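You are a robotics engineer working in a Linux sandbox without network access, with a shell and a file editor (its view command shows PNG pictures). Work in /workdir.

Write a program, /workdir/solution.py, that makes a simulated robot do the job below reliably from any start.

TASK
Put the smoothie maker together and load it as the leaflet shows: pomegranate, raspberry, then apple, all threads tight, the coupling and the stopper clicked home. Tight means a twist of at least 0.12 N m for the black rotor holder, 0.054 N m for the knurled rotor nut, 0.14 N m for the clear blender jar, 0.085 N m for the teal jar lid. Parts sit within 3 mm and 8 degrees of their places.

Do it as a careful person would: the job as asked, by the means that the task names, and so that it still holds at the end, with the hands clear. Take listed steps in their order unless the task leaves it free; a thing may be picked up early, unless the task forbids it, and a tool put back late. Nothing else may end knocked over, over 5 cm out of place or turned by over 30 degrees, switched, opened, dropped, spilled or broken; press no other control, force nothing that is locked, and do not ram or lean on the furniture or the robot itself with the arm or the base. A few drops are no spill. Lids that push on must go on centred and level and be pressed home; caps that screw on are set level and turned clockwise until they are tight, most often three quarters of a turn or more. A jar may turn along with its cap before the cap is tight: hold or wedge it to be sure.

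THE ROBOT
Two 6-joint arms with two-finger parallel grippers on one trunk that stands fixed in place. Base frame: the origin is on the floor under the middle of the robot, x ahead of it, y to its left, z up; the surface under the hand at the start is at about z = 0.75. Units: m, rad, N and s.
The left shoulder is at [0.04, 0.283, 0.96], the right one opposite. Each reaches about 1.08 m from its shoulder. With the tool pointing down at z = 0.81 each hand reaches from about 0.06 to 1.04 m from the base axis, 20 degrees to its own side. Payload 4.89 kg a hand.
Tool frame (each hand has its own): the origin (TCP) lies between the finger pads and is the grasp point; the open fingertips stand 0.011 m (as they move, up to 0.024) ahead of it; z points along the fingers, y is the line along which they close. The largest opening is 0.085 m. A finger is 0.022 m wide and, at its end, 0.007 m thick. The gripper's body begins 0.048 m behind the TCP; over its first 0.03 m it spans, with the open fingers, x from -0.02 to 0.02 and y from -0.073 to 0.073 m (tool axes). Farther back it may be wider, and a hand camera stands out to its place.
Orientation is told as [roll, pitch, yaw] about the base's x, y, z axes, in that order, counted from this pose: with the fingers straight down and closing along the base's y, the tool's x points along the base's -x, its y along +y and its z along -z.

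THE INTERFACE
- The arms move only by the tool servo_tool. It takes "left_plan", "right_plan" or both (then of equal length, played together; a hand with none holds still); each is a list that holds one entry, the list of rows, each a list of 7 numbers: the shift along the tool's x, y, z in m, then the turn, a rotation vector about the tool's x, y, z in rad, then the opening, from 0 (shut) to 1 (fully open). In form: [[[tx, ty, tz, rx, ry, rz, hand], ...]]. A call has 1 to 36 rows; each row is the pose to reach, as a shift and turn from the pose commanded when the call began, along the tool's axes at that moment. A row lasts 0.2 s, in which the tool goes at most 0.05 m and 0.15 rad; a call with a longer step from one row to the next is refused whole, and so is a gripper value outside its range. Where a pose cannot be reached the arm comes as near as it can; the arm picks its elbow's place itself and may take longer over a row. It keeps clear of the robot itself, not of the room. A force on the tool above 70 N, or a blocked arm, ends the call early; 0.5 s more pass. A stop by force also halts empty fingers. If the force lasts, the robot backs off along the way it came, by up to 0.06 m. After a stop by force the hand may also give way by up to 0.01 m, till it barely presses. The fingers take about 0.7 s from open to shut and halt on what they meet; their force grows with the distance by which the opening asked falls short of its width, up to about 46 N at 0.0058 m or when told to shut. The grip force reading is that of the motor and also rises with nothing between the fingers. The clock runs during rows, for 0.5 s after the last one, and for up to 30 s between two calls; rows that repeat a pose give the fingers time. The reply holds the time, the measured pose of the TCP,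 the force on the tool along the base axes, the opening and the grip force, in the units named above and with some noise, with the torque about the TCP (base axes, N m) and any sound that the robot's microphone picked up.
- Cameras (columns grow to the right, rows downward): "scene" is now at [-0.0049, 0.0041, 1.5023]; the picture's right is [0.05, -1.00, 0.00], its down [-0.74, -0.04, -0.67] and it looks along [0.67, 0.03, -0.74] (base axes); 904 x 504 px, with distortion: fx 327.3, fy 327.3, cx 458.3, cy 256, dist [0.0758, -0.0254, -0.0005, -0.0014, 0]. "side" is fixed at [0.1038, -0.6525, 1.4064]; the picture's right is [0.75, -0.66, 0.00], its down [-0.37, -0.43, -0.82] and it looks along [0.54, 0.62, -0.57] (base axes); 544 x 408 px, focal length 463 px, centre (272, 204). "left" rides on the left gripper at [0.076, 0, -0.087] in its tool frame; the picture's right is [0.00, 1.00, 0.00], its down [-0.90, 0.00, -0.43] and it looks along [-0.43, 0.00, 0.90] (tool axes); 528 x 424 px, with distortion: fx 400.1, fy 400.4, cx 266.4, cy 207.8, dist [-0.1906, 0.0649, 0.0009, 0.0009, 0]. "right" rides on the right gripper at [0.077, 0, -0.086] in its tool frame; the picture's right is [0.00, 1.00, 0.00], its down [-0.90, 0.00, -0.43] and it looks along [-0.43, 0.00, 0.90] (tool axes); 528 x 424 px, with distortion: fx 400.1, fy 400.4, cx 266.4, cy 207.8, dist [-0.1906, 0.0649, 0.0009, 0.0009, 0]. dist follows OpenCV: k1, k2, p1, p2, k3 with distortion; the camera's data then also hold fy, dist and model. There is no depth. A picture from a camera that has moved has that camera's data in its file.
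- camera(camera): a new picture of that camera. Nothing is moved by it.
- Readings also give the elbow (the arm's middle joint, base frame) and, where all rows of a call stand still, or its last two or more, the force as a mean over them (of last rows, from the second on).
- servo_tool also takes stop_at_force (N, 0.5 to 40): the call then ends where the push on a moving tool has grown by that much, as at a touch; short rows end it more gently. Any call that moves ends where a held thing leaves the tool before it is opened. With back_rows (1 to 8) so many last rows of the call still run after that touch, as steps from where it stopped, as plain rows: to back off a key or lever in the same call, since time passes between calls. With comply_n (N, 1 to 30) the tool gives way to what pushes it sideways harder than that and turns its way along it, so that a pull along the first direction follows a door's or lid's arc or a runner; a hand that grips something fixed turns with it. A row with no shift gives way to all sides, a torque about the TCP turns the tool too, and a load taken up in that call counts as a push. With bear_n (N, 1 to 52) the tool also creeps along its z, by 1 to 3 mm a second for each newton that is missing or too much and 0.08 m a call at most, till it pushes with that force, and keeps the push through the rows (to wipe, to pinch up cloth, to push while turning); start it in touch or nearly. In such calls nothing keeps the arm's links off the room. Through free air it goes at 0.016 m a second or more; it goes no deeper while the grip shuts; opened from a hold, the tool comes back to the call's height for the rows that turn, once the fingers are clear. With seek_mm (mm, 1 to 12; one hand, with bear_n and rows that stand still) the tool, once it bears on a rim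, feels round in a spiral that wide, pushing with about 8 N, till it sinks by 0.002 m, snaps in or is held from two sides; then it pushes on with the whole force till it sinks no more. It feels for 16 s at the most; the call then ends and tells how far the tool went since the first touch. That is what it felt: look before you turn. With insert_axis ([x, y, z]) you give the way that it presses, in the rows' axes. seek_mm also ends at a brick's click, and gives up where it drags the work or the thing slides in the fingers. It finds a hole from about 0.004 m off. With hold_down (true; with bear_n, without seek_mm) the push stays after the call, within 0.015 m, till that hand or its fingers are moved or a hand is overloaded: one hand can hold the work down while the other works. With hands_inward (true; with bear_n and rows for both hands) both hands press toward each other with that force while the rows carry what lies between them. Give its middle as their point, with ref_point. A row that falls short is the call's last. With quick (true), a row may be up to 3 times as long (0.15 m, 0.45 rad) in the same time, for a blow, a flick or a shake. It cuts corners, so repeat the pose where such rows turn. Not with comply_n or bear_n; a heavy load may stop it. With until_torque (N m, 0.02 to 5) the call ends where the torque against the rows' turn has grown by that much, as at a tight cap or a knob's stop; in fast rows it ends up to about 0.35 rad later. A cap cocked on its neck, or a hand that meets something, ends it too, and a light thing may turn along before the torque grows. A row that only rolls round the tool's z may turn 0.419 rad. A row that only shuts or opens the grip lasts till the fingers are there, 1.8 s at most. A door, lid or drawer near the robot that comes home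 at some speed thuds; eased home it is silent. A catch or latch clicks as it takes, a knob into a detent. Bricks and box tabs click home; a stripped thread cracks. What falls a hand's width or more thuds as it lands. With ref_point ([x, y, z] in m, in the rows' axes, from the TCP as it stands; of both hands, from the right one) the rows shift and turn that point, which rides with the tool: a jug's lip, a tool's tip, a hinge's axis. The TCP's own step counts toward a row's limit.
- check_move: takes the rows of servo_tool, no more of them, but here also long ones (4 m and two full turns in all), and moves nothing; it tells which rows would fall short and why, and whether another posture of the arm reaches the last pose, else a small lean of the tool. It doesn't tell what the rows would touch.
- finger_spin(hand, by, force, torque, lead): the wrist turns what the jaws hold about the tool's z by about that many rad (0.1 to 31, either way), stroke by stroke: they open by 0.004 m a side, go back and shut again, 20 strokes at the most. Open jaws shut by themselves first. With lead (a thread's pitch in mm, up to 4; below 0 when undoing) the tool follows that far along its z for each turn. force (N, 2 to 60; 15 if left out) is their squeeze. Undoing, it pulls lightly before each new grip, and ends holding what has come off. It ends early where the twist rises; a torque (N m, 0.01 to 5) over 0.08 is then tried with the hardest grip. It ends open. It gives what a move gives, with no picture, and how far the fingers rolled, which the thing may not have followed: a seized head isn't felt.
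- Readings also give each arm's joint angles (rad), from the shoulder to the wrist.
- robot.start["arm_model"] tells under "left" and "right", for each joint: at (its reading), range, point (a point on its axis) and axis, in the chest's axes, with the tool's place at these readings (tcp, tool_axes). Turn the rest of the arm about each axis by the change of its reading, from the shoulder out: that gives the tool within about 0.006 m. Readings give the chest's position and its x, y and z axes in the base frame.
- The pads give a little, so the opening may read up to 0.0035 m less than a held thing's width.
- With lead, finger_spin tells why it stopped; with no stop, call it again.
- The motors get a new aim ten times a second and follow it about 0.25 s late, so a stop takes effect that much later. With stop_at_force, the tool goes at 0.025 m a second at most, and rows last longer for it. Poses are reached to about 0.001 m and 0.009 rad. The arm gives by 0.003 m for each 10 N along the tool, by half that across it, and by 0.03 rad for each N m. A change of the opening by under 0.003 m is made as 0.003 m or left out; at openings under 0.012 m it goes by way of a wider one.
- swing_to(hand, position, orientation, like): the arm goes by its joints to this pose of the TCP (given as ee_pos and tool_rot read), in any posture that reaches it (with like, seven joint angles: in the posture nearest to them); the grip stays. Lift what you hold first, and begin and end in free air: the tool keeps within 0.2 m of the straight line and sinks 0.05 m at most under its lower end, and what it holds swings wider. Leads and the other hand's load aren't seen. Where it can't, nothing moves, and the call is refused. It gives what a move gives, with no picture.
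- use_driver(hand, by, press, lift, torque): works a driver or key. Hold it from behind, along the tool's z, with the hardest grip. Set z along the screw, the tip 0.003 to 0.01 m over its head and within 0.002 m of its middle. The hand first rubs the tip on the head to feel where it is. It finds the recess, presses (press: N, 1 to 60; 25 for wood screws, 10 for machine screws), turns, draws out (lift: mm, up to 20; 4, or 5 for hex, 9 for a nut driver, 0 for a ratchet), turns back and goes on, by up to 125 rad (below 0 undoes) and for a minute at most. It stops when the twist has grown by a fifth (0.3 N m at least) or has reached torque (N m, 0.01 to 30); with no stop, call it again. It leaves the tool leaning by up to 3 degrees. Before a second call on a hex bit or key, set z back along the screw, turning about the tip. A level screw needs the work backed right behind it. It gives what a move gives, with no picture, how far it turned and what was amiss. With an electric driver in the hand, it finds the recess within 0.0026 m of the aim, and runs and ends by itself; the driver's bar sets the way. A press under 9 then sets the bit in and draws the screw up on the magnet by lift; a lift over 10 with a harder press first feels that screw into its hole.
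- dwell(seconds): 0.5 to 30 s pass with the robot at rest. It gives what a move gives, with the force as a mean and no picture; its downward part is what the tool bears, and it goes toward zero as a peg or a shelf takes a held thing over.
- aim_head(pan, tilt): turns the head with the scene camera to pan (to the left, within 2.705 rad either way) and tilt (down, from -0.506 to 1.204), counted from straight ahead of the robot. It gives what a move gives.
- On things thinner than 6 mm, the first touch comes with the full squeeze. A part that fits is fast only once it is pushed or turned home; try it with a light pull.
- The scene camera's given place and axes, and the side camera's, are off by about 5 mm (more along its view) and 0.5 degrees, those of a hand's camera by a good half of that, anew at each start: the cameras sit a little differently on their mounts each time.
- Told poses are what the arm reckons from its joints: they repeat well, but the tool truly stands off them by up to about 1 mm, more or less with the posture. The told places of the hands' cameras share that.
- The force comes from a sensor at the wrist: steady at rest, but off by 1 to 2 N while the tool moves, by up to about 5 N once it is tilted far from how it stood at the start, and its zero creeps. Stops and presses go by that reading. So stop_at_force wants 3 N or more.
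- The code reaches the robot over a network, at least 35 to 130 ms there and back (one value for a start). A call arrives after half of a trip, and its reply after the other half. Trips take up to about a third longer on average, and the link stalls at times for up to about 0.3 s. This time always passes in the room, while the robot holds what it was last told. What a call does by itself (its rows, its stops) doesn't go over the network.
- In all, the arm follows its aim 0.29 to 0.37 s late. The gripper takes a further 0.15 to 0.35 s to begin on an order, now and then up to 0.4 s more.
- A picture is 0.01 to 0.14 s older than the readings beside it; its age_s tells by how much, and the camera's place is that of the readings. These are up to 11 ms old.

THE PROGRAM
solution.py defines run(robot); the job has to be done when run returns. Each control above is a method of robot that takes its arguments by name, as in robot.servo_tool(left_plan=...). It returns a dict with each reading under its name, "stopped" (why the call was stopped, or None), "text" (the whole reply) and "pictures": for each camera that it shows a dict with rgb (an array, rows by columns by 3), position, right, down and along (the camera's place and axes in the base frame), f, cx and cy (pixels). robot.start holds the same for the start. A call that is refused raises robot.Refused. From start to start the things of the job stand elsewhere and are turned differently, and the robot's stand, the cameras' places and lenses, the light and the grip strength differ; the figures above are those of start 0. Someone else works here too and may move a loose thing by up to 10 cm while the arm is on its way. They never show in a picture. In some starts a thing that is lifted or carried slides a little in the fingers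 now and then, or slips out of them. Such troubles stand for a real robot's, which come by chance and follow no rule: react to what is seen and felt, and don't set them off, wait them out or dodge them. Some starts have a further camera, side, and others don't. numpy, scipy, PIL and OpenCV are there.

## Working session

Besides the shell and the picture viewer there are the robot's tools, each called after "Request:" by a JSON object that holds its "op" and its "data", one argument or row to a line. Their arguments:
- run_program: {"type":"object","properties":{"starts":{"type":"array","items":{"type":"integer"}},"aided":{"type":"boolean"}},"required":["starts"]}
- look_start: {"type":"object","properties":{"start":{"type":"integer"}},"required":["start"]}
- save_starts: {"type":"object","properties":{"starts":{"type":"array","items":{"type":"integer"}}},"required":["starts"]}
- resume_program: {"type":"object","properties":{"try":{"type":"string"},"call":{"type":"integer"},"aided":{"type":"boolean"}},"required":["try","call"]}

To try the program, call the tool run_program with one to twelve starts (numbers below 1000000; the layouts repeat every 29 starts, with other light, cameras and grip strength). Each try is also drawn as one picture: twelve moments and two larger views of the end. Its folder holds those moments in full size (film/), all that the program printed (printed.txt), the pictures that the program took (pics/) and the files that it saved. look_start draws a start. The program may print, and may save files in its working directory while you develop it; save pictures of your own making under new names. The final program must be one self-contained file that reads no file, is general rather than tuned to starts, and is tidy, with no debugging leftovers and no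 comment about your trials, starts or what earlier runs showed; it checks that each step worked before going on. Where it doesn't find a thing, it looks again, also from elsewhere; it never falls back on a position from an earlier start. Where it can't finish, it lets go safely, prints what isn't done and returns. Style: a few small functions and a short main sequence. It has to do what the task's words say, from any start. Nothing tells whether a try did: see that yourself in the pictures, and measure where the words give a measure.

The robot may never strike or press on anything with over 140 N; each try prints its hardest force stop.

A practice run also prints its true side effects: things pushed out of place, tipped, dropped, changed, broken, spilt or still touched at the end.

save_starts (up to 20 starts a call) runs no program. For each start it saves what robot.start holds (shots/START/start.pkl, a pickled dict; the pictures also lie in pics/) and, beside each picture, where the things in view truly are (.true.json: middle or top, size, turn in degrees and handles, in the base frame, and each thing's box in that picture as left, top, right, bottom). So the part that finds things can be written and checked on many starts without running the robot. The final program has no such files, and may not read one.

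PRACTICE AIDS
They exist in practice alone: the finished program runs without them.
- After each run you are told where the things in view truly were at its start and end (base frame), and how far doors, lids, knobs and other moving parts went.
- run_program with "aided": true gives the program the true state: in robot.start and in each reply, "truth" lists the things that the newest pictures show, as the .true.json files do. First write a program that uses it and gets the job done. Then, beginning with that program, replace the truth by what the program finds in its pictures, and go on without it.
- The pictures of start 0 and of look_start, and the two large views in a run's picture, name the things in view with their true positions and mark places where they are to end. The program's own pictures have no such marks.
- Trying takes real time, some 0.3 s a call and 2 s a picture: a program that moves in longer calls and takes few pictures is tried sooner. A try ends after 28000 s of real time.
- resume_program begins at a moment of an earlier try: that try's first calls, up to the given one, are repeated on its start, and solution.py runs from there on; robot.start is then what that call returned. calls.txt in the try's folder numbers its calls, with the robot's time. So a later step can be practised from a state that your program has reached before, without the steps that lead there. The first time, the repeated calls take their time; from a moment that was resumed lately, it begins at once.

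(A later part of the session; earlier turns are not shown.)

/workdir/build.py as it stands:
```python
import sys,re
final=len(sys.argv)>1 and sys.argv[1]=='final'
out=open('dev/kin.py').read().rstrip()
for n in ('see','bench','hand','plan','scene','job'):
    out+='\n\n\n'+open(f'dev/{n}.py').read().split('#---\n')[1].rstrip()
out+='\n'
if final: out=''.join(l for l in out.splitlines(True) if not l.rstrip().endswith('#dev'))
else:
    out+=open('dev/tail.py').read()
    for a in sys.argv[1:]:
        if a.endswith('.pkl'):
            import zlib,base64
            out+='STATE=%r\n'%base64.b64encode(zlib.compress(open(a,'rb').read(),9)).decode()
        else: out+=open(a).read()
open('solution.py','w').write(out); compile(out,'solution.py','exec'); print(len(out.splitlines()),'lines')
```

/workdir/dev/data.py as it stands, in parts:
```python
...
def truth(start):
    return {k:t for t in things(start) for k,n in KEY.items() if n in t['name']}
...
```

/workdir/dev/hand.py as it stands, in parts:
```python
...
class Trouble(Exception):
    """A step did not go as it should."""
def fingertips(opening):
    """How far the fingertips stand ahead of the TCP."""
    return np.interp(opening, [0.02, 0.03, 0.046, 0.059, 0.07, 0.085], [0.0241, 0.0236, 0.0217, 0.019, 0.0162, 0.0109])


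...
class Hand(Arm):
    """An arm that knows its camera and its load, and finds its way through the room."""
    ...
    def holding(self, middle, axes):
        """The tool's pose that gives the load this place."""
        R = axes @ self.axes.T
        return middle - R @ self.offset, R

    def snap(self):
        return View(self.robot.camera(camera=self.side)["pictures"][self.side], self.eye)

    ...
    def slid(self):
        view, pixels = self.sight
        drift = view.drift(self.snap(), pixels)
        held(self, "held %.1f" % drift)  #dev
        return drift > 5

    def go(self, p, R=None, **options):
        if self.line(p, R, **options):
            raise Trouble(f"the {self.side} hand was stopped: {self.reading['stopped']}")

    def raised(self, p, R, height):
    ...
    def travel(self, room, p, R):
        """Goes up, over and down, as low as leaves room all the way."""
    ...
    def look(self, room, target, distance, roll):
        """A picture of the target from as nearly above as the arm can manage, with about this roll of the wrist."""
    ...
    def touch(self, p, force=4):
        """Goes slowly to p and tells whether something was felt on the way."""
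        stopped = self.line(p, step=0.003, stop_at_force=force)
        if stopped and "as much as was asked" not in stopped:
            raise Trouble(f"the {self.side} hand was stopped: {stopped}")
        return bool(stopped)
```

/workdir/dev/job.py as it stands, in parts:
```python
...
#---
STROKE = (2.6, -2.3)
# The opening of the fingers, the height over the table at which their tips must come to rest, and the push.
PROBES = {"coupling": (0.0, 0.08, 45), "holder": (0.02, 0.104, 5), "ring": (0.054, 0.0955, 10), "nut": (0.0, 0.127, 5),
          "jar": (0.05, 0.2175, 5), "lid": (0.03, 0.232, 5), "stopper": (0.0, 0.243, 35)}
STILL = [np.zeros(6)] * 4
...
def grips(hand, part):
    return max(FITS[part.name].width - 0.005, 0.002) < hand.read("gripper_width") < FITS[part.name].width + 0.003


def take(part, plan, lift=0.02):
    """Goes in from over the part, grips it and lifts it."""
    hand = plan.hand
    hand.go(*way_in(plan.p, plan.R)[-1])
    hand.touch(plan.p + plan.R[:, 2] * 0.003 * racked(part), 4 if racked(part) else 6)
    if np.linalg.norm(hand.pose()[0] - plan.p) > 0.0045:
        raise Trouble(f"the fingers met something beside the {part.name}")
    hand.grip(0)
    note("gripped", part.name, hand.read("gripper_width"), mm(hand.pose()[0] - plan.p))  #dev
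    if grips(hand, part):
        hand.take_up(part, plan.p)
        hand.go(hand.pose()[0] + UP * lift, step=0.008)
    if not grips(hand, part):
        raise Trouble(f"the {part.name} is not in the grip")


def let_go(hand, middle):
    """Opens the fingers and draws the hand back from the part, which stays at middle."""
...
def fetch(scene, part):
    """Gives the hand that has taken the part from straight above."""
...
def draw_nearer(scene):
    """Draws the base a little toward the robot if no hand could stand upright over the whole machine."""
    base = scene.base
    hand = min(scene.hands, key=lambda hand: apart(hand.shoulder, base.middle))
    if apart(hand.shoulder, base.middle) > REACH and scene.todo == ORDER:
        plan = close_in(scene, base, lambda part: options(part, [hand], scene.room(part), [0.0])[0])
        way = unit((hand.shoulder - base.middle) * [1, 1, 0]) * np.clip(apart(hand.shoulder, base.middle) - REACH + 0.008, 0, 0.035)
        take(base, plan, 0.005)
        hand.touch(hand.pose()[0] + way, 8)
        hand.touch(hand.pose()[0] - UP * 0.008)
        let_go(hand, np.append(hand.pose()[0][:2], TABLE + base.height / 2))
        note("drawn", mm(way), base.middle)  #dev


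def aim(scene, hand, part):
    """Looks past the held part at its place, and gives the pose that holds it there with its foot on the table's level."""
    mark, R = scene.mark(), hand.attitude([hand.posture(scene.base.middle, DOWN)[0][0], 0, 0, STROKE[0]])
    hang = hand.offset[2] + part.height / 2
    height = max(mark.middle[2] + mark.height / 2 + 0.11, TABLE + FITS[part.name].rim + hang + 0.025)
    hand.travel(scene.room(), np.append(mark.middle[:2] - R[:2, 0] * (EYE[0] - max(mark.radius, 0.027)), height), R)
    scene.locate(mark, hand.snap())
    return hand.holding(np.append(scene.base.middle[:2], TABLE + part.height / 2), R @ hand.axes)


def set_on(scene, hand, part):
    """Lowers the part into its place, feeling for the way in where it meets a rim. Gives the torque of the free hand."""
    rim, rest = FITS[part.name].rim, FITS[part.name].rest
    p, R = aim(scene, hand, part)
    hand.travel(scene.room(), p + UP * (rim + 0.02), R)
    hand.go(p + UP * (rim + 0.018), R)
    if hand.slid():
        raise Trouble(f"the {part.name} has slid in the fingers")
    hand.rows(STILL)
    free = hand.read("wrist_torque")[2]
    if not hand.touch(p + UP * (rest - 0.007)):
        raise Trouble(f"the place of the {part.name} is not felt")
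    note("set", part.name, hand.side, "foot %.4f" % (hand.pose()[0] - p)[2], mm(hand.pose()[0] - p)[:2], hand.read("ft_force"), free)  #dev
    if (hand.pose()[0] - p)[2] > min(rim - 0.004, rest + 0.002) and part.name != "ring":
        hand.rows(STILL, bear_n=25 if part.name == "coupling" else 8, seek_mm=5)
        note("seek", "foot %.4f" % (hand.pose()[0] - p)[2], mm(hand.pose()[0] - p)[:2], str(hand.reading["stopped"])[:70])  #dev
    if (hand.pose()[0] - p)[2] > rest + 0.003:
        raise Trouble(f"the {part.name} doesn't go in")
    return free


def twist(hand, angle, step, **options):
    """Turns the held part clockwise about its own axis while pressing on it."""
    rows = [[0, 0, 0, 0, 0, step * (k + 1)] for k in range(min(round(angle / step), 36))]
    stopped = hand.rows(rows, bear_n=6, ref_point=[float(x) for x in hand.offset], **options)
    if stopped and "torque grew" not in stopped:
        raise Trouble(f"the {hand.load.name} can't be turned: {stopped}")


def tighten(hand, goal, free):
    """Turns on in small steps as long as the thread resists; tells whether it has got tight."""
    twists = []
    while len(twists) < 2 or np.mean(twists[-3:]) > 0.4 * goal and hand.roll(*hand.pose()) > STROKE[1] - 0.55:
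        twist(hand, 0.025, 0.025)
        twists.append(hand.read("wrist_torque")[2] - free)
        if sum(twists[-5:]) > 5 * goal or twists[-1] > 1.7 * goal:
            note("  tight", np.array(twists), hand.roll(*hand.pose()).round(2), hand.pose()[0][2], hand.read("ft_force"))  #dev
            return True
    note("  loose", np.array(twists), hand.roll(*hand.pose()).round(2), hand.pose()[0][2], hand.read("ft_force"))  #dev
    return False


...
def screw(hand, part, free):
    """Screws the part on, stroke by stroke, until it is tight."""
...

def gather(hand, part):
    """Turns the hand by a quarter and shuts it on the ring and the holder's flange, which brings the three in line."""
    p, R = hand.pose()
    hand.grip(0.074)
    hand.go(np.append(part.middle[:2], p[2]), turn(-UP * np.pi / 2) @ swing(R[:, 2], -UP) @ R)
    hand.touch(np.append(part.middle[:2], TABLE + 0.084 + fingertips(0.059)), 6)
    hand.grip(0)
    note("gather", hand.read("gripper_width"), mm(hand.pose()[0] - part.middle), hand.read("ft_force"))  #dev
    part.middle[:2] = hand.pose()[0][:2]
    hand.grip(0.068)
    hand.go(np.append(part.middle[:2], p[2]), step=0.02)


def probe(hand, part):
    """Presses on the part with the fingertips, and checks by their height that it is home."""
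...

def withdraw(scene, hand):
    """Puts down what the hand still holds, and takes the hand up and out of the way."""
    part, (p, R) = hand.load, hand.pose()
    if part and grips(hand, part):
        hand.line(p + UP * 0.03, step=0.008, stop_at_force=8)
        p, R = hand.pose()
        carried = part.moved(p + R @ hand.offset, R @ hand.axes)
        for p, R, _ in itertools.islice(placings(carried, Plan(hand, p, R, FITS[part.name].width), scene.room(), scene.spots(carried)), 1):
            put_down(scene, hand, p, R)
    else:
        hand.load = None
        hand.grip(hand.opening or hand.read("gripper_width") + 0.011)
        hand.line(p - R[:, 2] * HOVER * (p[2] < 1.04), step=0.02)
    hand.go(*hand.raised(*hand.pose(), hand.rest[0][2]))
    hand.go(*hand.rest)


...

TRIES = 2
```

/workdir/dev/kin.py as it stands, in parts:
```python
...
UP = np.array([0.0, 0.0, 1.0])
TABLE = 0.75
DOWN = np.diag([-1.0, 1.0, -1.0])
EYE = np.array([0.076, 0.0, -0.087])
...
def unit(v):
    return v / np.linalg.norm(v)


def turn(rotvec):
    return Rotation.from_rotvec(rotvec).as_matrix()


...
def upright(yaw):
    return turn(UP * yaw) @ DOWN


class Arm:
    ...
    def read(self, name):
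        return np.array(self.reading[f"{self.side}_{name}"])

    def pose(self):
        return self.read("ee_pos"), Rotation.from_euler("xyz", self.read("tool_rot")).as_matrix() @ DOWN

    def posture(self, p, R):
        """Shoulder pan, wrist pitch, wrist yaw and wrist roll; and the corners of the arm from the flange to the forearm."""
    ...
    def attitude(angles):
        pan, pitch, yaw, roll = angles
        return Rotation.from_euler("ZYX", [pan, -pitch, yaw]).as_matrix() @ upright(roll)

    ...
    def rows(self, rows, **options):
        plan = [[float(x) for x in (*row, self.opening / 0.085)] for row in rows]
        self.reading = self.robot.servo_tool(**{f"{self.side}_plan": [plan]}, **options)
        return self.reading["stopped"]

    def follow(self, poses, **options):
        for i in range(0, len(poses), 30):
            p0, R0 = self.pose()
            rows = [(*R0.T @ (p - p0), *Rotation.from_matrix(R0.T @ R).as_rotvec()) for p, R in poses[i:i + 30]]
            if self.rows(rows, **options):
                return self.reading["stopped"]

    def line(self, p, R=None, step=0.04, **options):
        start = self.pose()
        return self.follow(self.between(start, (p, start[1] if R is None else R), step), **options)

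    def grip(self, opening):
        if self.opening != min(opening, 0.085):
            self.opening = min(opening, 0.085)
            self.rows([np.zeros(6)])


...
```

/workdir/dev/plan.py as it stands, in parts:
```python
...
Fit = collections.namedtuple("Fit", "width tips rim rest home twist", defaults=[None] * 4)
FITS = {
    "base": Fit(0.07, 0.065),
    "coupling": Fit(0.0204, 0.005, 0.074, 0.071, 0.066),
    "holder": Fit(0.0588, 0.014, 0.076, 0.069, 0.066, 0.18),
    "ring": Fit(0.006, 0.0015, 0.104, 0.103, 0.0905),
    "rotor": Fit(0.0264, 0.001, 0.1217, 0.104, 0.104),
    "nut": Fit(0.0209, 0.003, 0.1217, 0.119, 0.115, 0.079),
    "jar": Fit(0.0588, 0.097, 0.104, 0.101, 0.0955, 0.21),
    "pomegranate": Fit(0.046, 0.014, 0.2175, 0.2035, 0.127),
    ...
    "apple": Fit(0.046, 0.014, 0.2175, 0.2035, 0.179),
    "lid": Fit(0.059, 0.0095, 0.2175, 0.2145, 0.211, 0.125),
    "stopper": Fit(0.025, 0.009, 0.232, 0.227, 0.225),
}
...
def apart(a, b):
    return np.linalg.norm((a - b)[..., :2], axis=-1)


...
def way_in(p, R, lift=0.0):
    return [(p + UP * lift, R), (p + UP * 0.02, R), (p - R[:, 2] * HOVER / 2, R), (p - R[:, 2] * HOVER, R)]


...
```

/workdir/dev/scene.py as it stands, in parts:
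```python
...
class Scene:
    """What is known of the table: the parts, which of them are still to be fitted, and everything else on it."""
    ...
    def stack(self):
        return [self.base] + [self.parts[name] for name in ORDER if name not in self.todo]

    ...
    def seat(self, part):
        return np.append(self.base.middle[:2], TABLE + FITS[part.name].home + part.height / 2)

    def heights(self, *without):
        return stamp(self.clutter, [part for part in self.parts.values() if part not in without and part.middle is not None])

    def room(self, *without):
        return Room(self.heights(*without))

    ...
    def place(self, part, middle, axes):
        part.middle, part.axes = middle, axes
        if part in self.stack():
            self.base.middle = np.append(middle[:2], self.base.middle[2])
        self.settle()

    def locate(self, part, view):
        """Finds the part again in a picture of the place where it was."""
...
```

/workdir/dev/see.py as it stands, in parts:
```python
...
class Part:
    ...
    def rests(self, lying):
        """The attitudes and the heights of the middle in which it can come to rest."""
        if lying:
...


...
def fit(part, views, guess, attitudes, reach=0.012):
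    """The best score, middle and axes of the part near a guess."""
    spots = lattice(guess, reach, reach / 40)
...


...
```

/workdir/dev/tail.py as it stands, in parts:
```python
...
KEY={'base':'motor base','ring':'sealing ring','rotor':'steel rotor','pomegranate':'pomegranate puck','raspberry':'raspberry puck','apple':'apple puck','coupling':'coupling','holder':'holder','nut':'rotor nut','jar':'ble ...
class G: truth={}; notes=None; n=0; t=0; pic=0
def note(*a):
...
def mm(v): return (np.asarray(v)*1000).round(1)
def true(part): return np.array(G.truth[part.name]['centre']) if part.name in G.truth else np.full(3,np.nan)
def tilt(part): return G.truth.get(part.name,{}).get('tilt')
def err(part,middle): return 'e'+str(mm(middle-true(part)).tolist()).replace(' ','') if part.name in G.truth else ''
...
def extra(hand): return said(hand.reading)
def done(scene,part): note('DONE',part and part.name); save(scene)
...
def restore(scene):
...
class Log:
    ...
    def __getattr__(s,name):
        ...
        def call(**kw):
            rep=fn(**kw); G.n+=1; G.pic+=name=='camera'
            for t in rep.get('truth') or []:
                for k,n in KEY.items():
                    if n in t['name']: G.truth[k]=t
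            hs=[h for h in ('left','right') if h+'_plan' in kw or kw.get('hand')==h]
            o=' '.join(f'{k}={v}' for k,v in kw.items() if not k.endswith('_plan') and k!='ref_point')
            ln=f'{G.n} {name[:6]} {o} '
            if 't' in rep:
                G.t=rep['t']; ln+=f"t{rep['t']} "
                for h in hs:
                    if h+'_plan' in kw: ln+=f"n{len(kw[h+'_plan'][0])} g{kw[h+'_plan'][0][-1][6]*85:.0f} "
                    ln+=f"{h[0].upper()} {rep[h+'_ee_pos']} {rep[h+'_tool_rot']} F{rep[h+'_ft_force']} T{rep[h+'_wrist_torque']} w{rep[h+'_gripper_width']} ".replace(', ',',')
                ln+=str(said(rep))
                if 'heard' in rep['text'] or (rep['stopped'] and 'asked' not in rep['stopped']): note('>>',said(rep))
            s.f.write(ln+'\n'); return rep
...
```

```bash
cd /workdir; cp -r dev dev_bak5; python3 - <<'E'
import re
def sub(f,a,b,n=1):
    s=open(f).read(); assert s.count(a)>=1,(f,a); open(f,'w').write(s.replace(a,b) if n==0 else s.replace(a,b,n))
P='dev/plan.py'
sub(P,'"base": Fit(0.07, 0.065)','"base": Fit(0.075, 0.065)')
sub(P,'0.104, 0.101, 0.0955, 0.21)','0.104, 0.101, 0.0955, 0.19)')
sub(P,'0.2175, 0.2145, 0.211, 0.125','0.2172, 0.2153, 0.2095, 0.125')
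sub(P,'0.232, 0.227, 0.225','0.2303, 0.2253, 0.224')
sub(P,'0.074, 0.071, 0.066','0.074, 0.0707, 0.066')
sub(P,'0.076, 0.069, 0.066, 0.18','0.073, 0.069, 0.066, 0.18')
sub(P,'Fit(0.0209, 0.003, 0.1217, 0.119, 0.115, 0.079)','Fit(0.0209, 0.003, 0.1213, 0.1187, 0.115, 0.08)')
sub(P,'0.104, 0.101, 0.0955, 0.19','0.104, 0.1015, 0.0955, 0.19')
H='dev/hand.py'
sub(H,'''    def go(self, p, R=None, **options):
        if self.line(p, R, **options):
            raise Trouble(f"the {self.side} hand was stopped: {self.reading['stopped']}")
''','''    def plumb(self, p, roll):
        """The upright attitude over p with this roll of the wrist."""
        return self.attitude([self.posture(p, DOWN)[0][0], 0, 0, roll])

    def go(self, p, R=None, **options):
        stopped = self.line(p, R, **options)
        if stopped and self.load is None and "left the tool" in stopped:
            stopped = self.line(p, R, **options)
        if stopped:
            raise Trouble(f"the {self.side} hand was stopped: {stopped}")

    def steady(self, p, R):
        """Goes to p and makes up for what the joints' friction leaves over."""
        for _ in range(6):
            self.go(p, R, step=0.01)
            if np.linalg.norm(self.pose()[0] - p) < 0.0003:
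                return
''')
s=open('dev/job.py').read()
head=s[:s.index('def aim(')]
head=head.replace('''PROBES = {"coupling": (0.0, 0.08, 45), "holder": (0.02, 0.104, 5), "ring": (0.054, 0.0955, 10), "nut": (0.0, 0.127, 5),
          "jar": (0.05, 0.2175, 5), "lid": (0.03, 0.232, 5), "stopper": (0.0, 0.243, 35)}''','''PROBES = {"coupling": (0.0, 0.0793, 45), "holder": (0.02, 0.104, 5), "ring": (0.052, 0.0953, 6), "nut": (0.0, 0.1263, 5),
          "jar": (0.05, 0.2172, 5), "lid": (0.03, 0.2303, 5), "stopper": (0.0, 0.241, 42)}''').replace("STROKE = (2.6, -2.3)","STROKE, CROSS = (2.6, -2.3), (1.0, -0.57)").replace("width - 0.005, 0.002)","width - 0.007, 0.002)")
head=head.replace('''        take(base, plan, 0.005)
''','''        take(base, plan, 0.005)
        note("weight", hand.read("ft_force"))  #dev
''')
tail='''def aim(scene, hand, part):
    """Looks past the held part at its place; gives the pose that holds it there with its foot on the table's level."""
    mark, hang = scene.mark(), hand.offset[2] + part.height / 2
    height = max(mark.middle[2] + mark.height / 2 + 0.11, TABLE + scene.clearance(part) + hang + 0.007)
    for _ in range(3):
        before, R = mark.middle, hand.plumb(mark.middle, STROKE[0])
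        hand.travel(scene.room(), np.append(before[:2] - R[:2, 0] * (EYE[0] - max(mark.radius, 0.027)), height), R)
        scene.locate(mark, hand.snap())
        if apart(before, mark.middle) < 0.01:
            return hand.holding(np.append(scene.base.middle[:2], TABLE + part.height / 2), R @ hand.axes)
    raise Trouble(f"the place of the {part.name} can't be made out")


def set_on(scene, hand, part):
    """Lowers the part into its place, feeling for the way in where it meets a rim. Gives the torque of the free hand."""
    rim, rest = FITS[part.name].rim, FITS[part.name].rest
    p, R = aim(scene, hand, part)
    hand.go(p + UP * scene.clearance(part), R, step=0.02)
    if hand.slid():
        raise Trouble(f"the {part.name} has slid in the fingers")
    free = np.mean([hand.rest_torque() for _ in range(3 if FITS[part.name].twist else 1)])
    hand.touch(p + UP * (rim + 0.006))
    if (hand.pose()[0] - p)[2] < rim + 0.007:
        hand.steady(p + UP * (rim + 0.004), R)
    if not hand.touch(p + UP * (rest - 0.007)):
        raise Trouble(f"the place of the {part.name} is not felt")
    note("set", part.name, hand.side, "foot %.4f" % (hand.pose()[0] - p)[2], mm(hand.pose()[0] - p)[:2], hand.read("ft_force"), free)  #dev
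    if part.name == "ring":
        return free
    hand.rows(STILL * 2, bear_n=4)
    note("  bear", "foot %.4f" % (hand.pose()[0] - p)[2], hand.read("ft_force"))  #dev
    for width in (2.5, 5):
        if (hand.pose()[0] - p)[2] > min((rim + rest) / 2, rest + 0.003):
            hand.rows(STILL, bear_n=25 if part.name == "coupling" else 8, seek_mm=width)
            note("  seek", width, "foot %.4f" % (hand.pose()[0] - p)[2], mm(hand.pose()[0] - p)[:2], str(hand.reading["stopped"])[-70:-40])  #dev
    if (hand.pose()[0] - p)[2] > rest + 0.003:
        raise Trouble(f"the {part.name} doesn't go in")
    return free


'''+s[s.index('def twist('):s.index('def gather(')].replace('''sum(twists[-5:]) > 5 * goal or twists[-1] > 1.7 * goal''','''sum(twists[-3:]) > 3 * goal or twists[-1] > 1.5 * goal''')+'''def probe(hand, part, R):
    """Presses on the part with the fingertips, and tells by their height whether it is home."""
    opening, top, push = PROBES[part.name]
    p = np.append(part.middle[:2], TABLE + top + fingertips(opening))
    hand.grip(opening)
    hand.go(p + UP * 0.035, R)
    hand.steady(p + UP * 0.018, R)
    hand.touch(p - UP * 0.004)
    first = hand.pose()[0][2] - p[2]  #dev
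    hand.rows(STILL * 3, bear_n=push)
    proud = hand.pose()[0][2] - p[2]
    note("probe", part.name, "%.4f %.4f" % (first, proud), hand.read("ft_force"), extra(hand))  #dev
    hand.go(p + UP * 0.035, step=0.02)
    return abs(proud) < 0.002


def feel_axis(hand, ring):
    """Shuts the hand on the holder's flange, both ways across, which tells exactly where the ring belongs."""
    for roll in CROSS:
        p, R = np.append(ring.middle[:2], TABLE + 0.084 + fingertips(0.059)), hand.plumb(ring.middle, roll)
        hand.grip(0.074)
        hand.go(p + UP * 0.06, R)
        hand.go(p + UP * 0.025, R)
        hand.touch(p, 6)
        hand.grip(0)
        note("axis", hand.read("gripper_width"), mm((hand.pose()[0] - p) @ R[:, 1]), hand.read("ft_force"))  #dev
        ring.middle = ring.middle + R[:, 1] * ((hand.pose()[0] - p) @ R[:, 1])
        hand.grip(0.068)
        hand.go(p + UP * 0.06, step=0.02)


def level(hand, ring):
    """Pinches a ring that hangs askew on the holder's neck at its high side, which levels it, and lets it down again."""
    leans = [turn(upright(k * np.pi / 12)[:, 0] * 0.24) for k in range(24)]
    score, _, axes = fit(ring, [hand.snap()], ring.middle + UP * 0.0065, leans, 0.002)
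    high = -unit(axes[:, 2] * [1, 1, 0])
    p = np.append((ring.middle + high * (ring.radius - FITS["ring"].width / 2))[:2], TABLE + 0.105 + fingertips(0))
    R = min((upright(np.arctan2(high[0], -high[1]) + k * np.pi) for k in (0, 1)), key=lambda R: abs(hand.roll(p, R)))
    note("level", "%.2f" % score, high, tilt(ring), err(ring, ring.middle))  #dev
    hand.go(p + UP * 0.03, R)
    hand.grip(0.017)
    hand.touch(p + UP * 0.002)
    hand.steady(p, R)
    hand.grip(0)
    note("  pinch", hand.read("gripper_width"), mm(hand.pose()[0] - p), hand.read("ft_force"), hand.snap() and tilt(ring))  #dev
    hand.steady(p, R)
    hand.touch(p - UP * 0.004, 3)
    note("  down", hand.read("gripper_width"), mm(hand.pose()[0] - p), hand.read("ft_force"), hand.snap() and tilt(ring))  #dev
    hand.grip(0.017)
    hand.go(p + UP * 0.04, step=0.02)


def seen_home(scene, hand, part):
    """Whether the part is seen from above to lie in its place."""
    view = hand.look(scene.room(), part.middle, 0.2 + TABLE + FITS[part.name].rim - part.middle[2], hand.roll(*hand.pose()))
    score, middle, _ = fit(part, [view], part.middle, part.rests(False)[0])
    note("check", part.name, "%.2f" % score, mm(middle - part.middle), err(part, part.middle), tilt(part))  #dev
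    return score > 0.25 and apart(middle, part.middle) < 0.008


def is_home(scene, hand, part):
    """Checks the part that has just been let go, and helps it home where a press or a pinch can do that."""
    if part.name not in PROBES:
        return seen_home(scene, hand, part)
    if part.name != "ring":
        return any(probe(hand, part, hand.pose()[1]) for _ in range(2))
    for _ in range(8):
        feel_axis(hand, part)
        if all(probe(hand, part, hand.plumb(part.middle, roll)) for roll in CROSS[::-1]):
            return True
        level(hand, part)
    return False


def mount(scene, part):
    hand = fetch(scene, part)
    free = set_on(scene, hand, part)
    if FITS[part.name].twist:
        screw(hand, part, free)
    if part.name in PROBES:
        p, R = hand.pose()
        scene.base.middle[:2] = (p + R @ hand.offset)[:2]
    let_go(hand, scene.seat(part))
    if not is_home(scene, hand, part):
        raise Trouble(f"the {part.name} is not home")
    scene.todo.remove(part.name)
    done(scene, part)  #dev


'''+s[s.index('def withdraw('):].replace("TRIES = 2","TRIES = 3")
open('dev/job.py','w').write(head+tail)
sub('dev/scene.py','''    def heights(self, *without):''','''    def clearance(self, part):
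        """The height over the table at which the part's foot is well clear of the machine."""
        return max(FITS[part.name].rim, *(other.middle[2] + other.height / 2 - TABLE for other in self.stack())) + 0.018

    def heights(self, *without):''')
sub('dev/kin.py','''    def follow(self''','''    def rest_torque(self):
        self.rows([np.zeros(6)] * 3)
        return self.read("wrist_torque")[2]

    def follow(self''')
sub('dev/tail.py','''                    if n in t['name']: G.truth[k]=t
''','''                    if n in t['name']:
                        if k in G.truth and k not in G.hold and np.linalg.norm(np.subtract(t['centre'],G.truth[k]['centre']))>0.008: note('MOVED',k,mm(np.subtract(t['centre'],G.truth[k]['centre'])),'tilt',t['tilt'],'last seen',G.seen.get(k),'at',t['centre'])
                        G.truth[k]=t; G.seen[k]=G.n
''')
sub('dev/tail.py','class G: truth={};','class G: seen={}; hold=set(); truth={};')
sub('dev/job.py','''    hand.go(*way_in(plan.p, plan.R)[-1])
''','''    hand.go(*way_in(plan.p, plan.R)[-1])
    G.hold.add(part.name)  #dev
''')
E
cat > dev/x2.py <<'E'

def run(robot):
    robot=Log(robot); scene=Scene([Hand(robot,s) for s in ('left','right')]); restore(scene)
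    hand=min(scene.hands,key=lambda h:apart(h.pose()[0],scene.base.middle)); hand.opening=0.068; ring=scene.parts['ring']; ring.middle=np.append(hand.pose()[0][:2],scene.seat(ring)[2]); ring.axes=np.eye(3)
    print(is_home(scene,hand,ring)); hand.snap(); print(true(ring),tilt(ring)); print(open('notes.txt').read())
E
python3 build.py dev/x2.py runs/045_start3/scene215.pkl
```

```text
1237 lines
```

Request:
{"op": "resume_program", "data": {
  "try": "045_start3",
  "call": 252,
  "aided": true
}}

```text
start 3: the program ran to its end; ended at 647 s after 83 calls; force stops 0; side effects: none; picture: runs/053_start3/film.png
truly, at the start (base frame, m): white motor base middle [0.767, -0.001, 0.788], turned -91.0 degrees; pink sealing ring middle [0.815, 0.223, 0.768], turned -99.0 degrees; steel rotor middle [0.905, 0.21, 0.771], turned -99.0 degrees; frozen pomegranate puck middle [0.903, -0.233, 0.763], turned 11.0 degrees; frozen raspberry puck middle [0.599, -0.038, 0.763], turned -103.0 degrees; frozen apple puck middle [0.754, -0.153, 0.77], turned -109.0 degrees; orange drive coupling middle [0.735, 0.198, 0.757], turned -37.0 degrees; black rotor holder middle [0.527, 0.159, 0.777], turned -57.0 degrees; knurled rotor nut middle [0.857, 0.135, 0.756], turned 39.0 degrees; clear blender jar middle [0.907, 0.035, 0.779], turned -94.0 degrees; teal jar lid middle [0.643, 0.104, 0.76], turned -128.0 degrees; white stopper middle [0.767, 0.12, 0.759], turned 159.0 degrees; red bottle cap middle [0.68, -0.295, 0.758], turned -90.0 degrees; pink bottle cap middle [0.68, -0.365, 0.758], turned -90.0 degrees; pink bottle cap middle [0.745, -0.295, 0.758], turned -90.0 degrees; small drying board middle [0.857, 0.217, 0.76], turned -99.0 degrees
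truly, at the end (base frame, m): white motor base middle [0.768, 0.0, 0.788], turned -92.0 degrees; pink sealing ring middle [0.768, 0.0, 0.843], turned 1.0 degrees; steel rotor middle [0.903, 0.21, 0.771], turned -98.0 degrees; frozen pomegranate puck middle [0.903, -0.233, 0.763], turned 11.0 degrees; frozen raspberry puck middle [0.599, -0.038, 0.763], turned -103.0 degrees; frozen apple puck middle [0.62, -0.221, 0.763], turned -109.0 degrees; black rotor holder middle [0.768, 0.0, 0.844], turned -179.0 degrees; knurled rotor nut middle [0.857, 0.135, 0.756], turned 39.0 degrees; clear blender jar middle [0.601, 0.239, 0.811], turned 147.0 degrees; teal jar lid middle [0.643, 0.104, 0.76], turned -128.0 degrees; white stopper middle [0.767, 0.12, 0.759], turned 159.0 degrees; long white plate middle [0.8, -0.13, 0.753], turned -90.0 degrees; small drying board middle [0.857, 0.217, 0.76], turned -99.0 degrees; smoothie maker leaflet middle [1.065, -0.096, 0.883], turned -91.0 degrees; pomegranate shot bottle middle [0.82, -0.295, 0.79], turned -90.0 degrees; pink bottle cap middle [0.745, -0.295, 0.758], turned -90.0 degrees
True
[0.768 0.    0.843] 0
[216 t0 p0] MOVED ring [64.0,-281.0,98.0] tilt 13 last seen None at [0.766, -0.001, 0.85]
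[222 t534 p0] axis 0.0583 -0.200 [0.5,-0.2,0.5]
[229 t547 p0] axis 0.0587 0.200 [0.8,-0.4,2.5]
[241 t563 p0] probe ring 0.0095 0.0052 [2.9,2.3,5.4] 
[243 t564 p1] level 0.63 [0.866,-0.5,-0.0] 15 e[0.5,0.3,-7.0]
[254 t580 p2]   pinch 0.0061 [-1.4,-0.3,-0.3] [-4.3,-0.9,-0.1] 13
[262 t588 p3]   down 0.0058 [-1.2,-0.3,-1.6] [-5.7,-1.5,0.8] 11
[269 t601 p3] axis 0.0583 0.400 [0.7,-0.8,0.3]
[276 t614 p3] axis 0.0587 0.600 [3.7,-0.9,1.9]
[286 t629 p3] probe ring -0.0009 -0.0010 [-0.4,-0.3,5.4] 
[296 t645 p3] probe ring -0.0009 -0.0011 [0.4,-0.5,6.0]
```

```bash
cd /workdir; python3 build.py
```

```text
1231 lines
```

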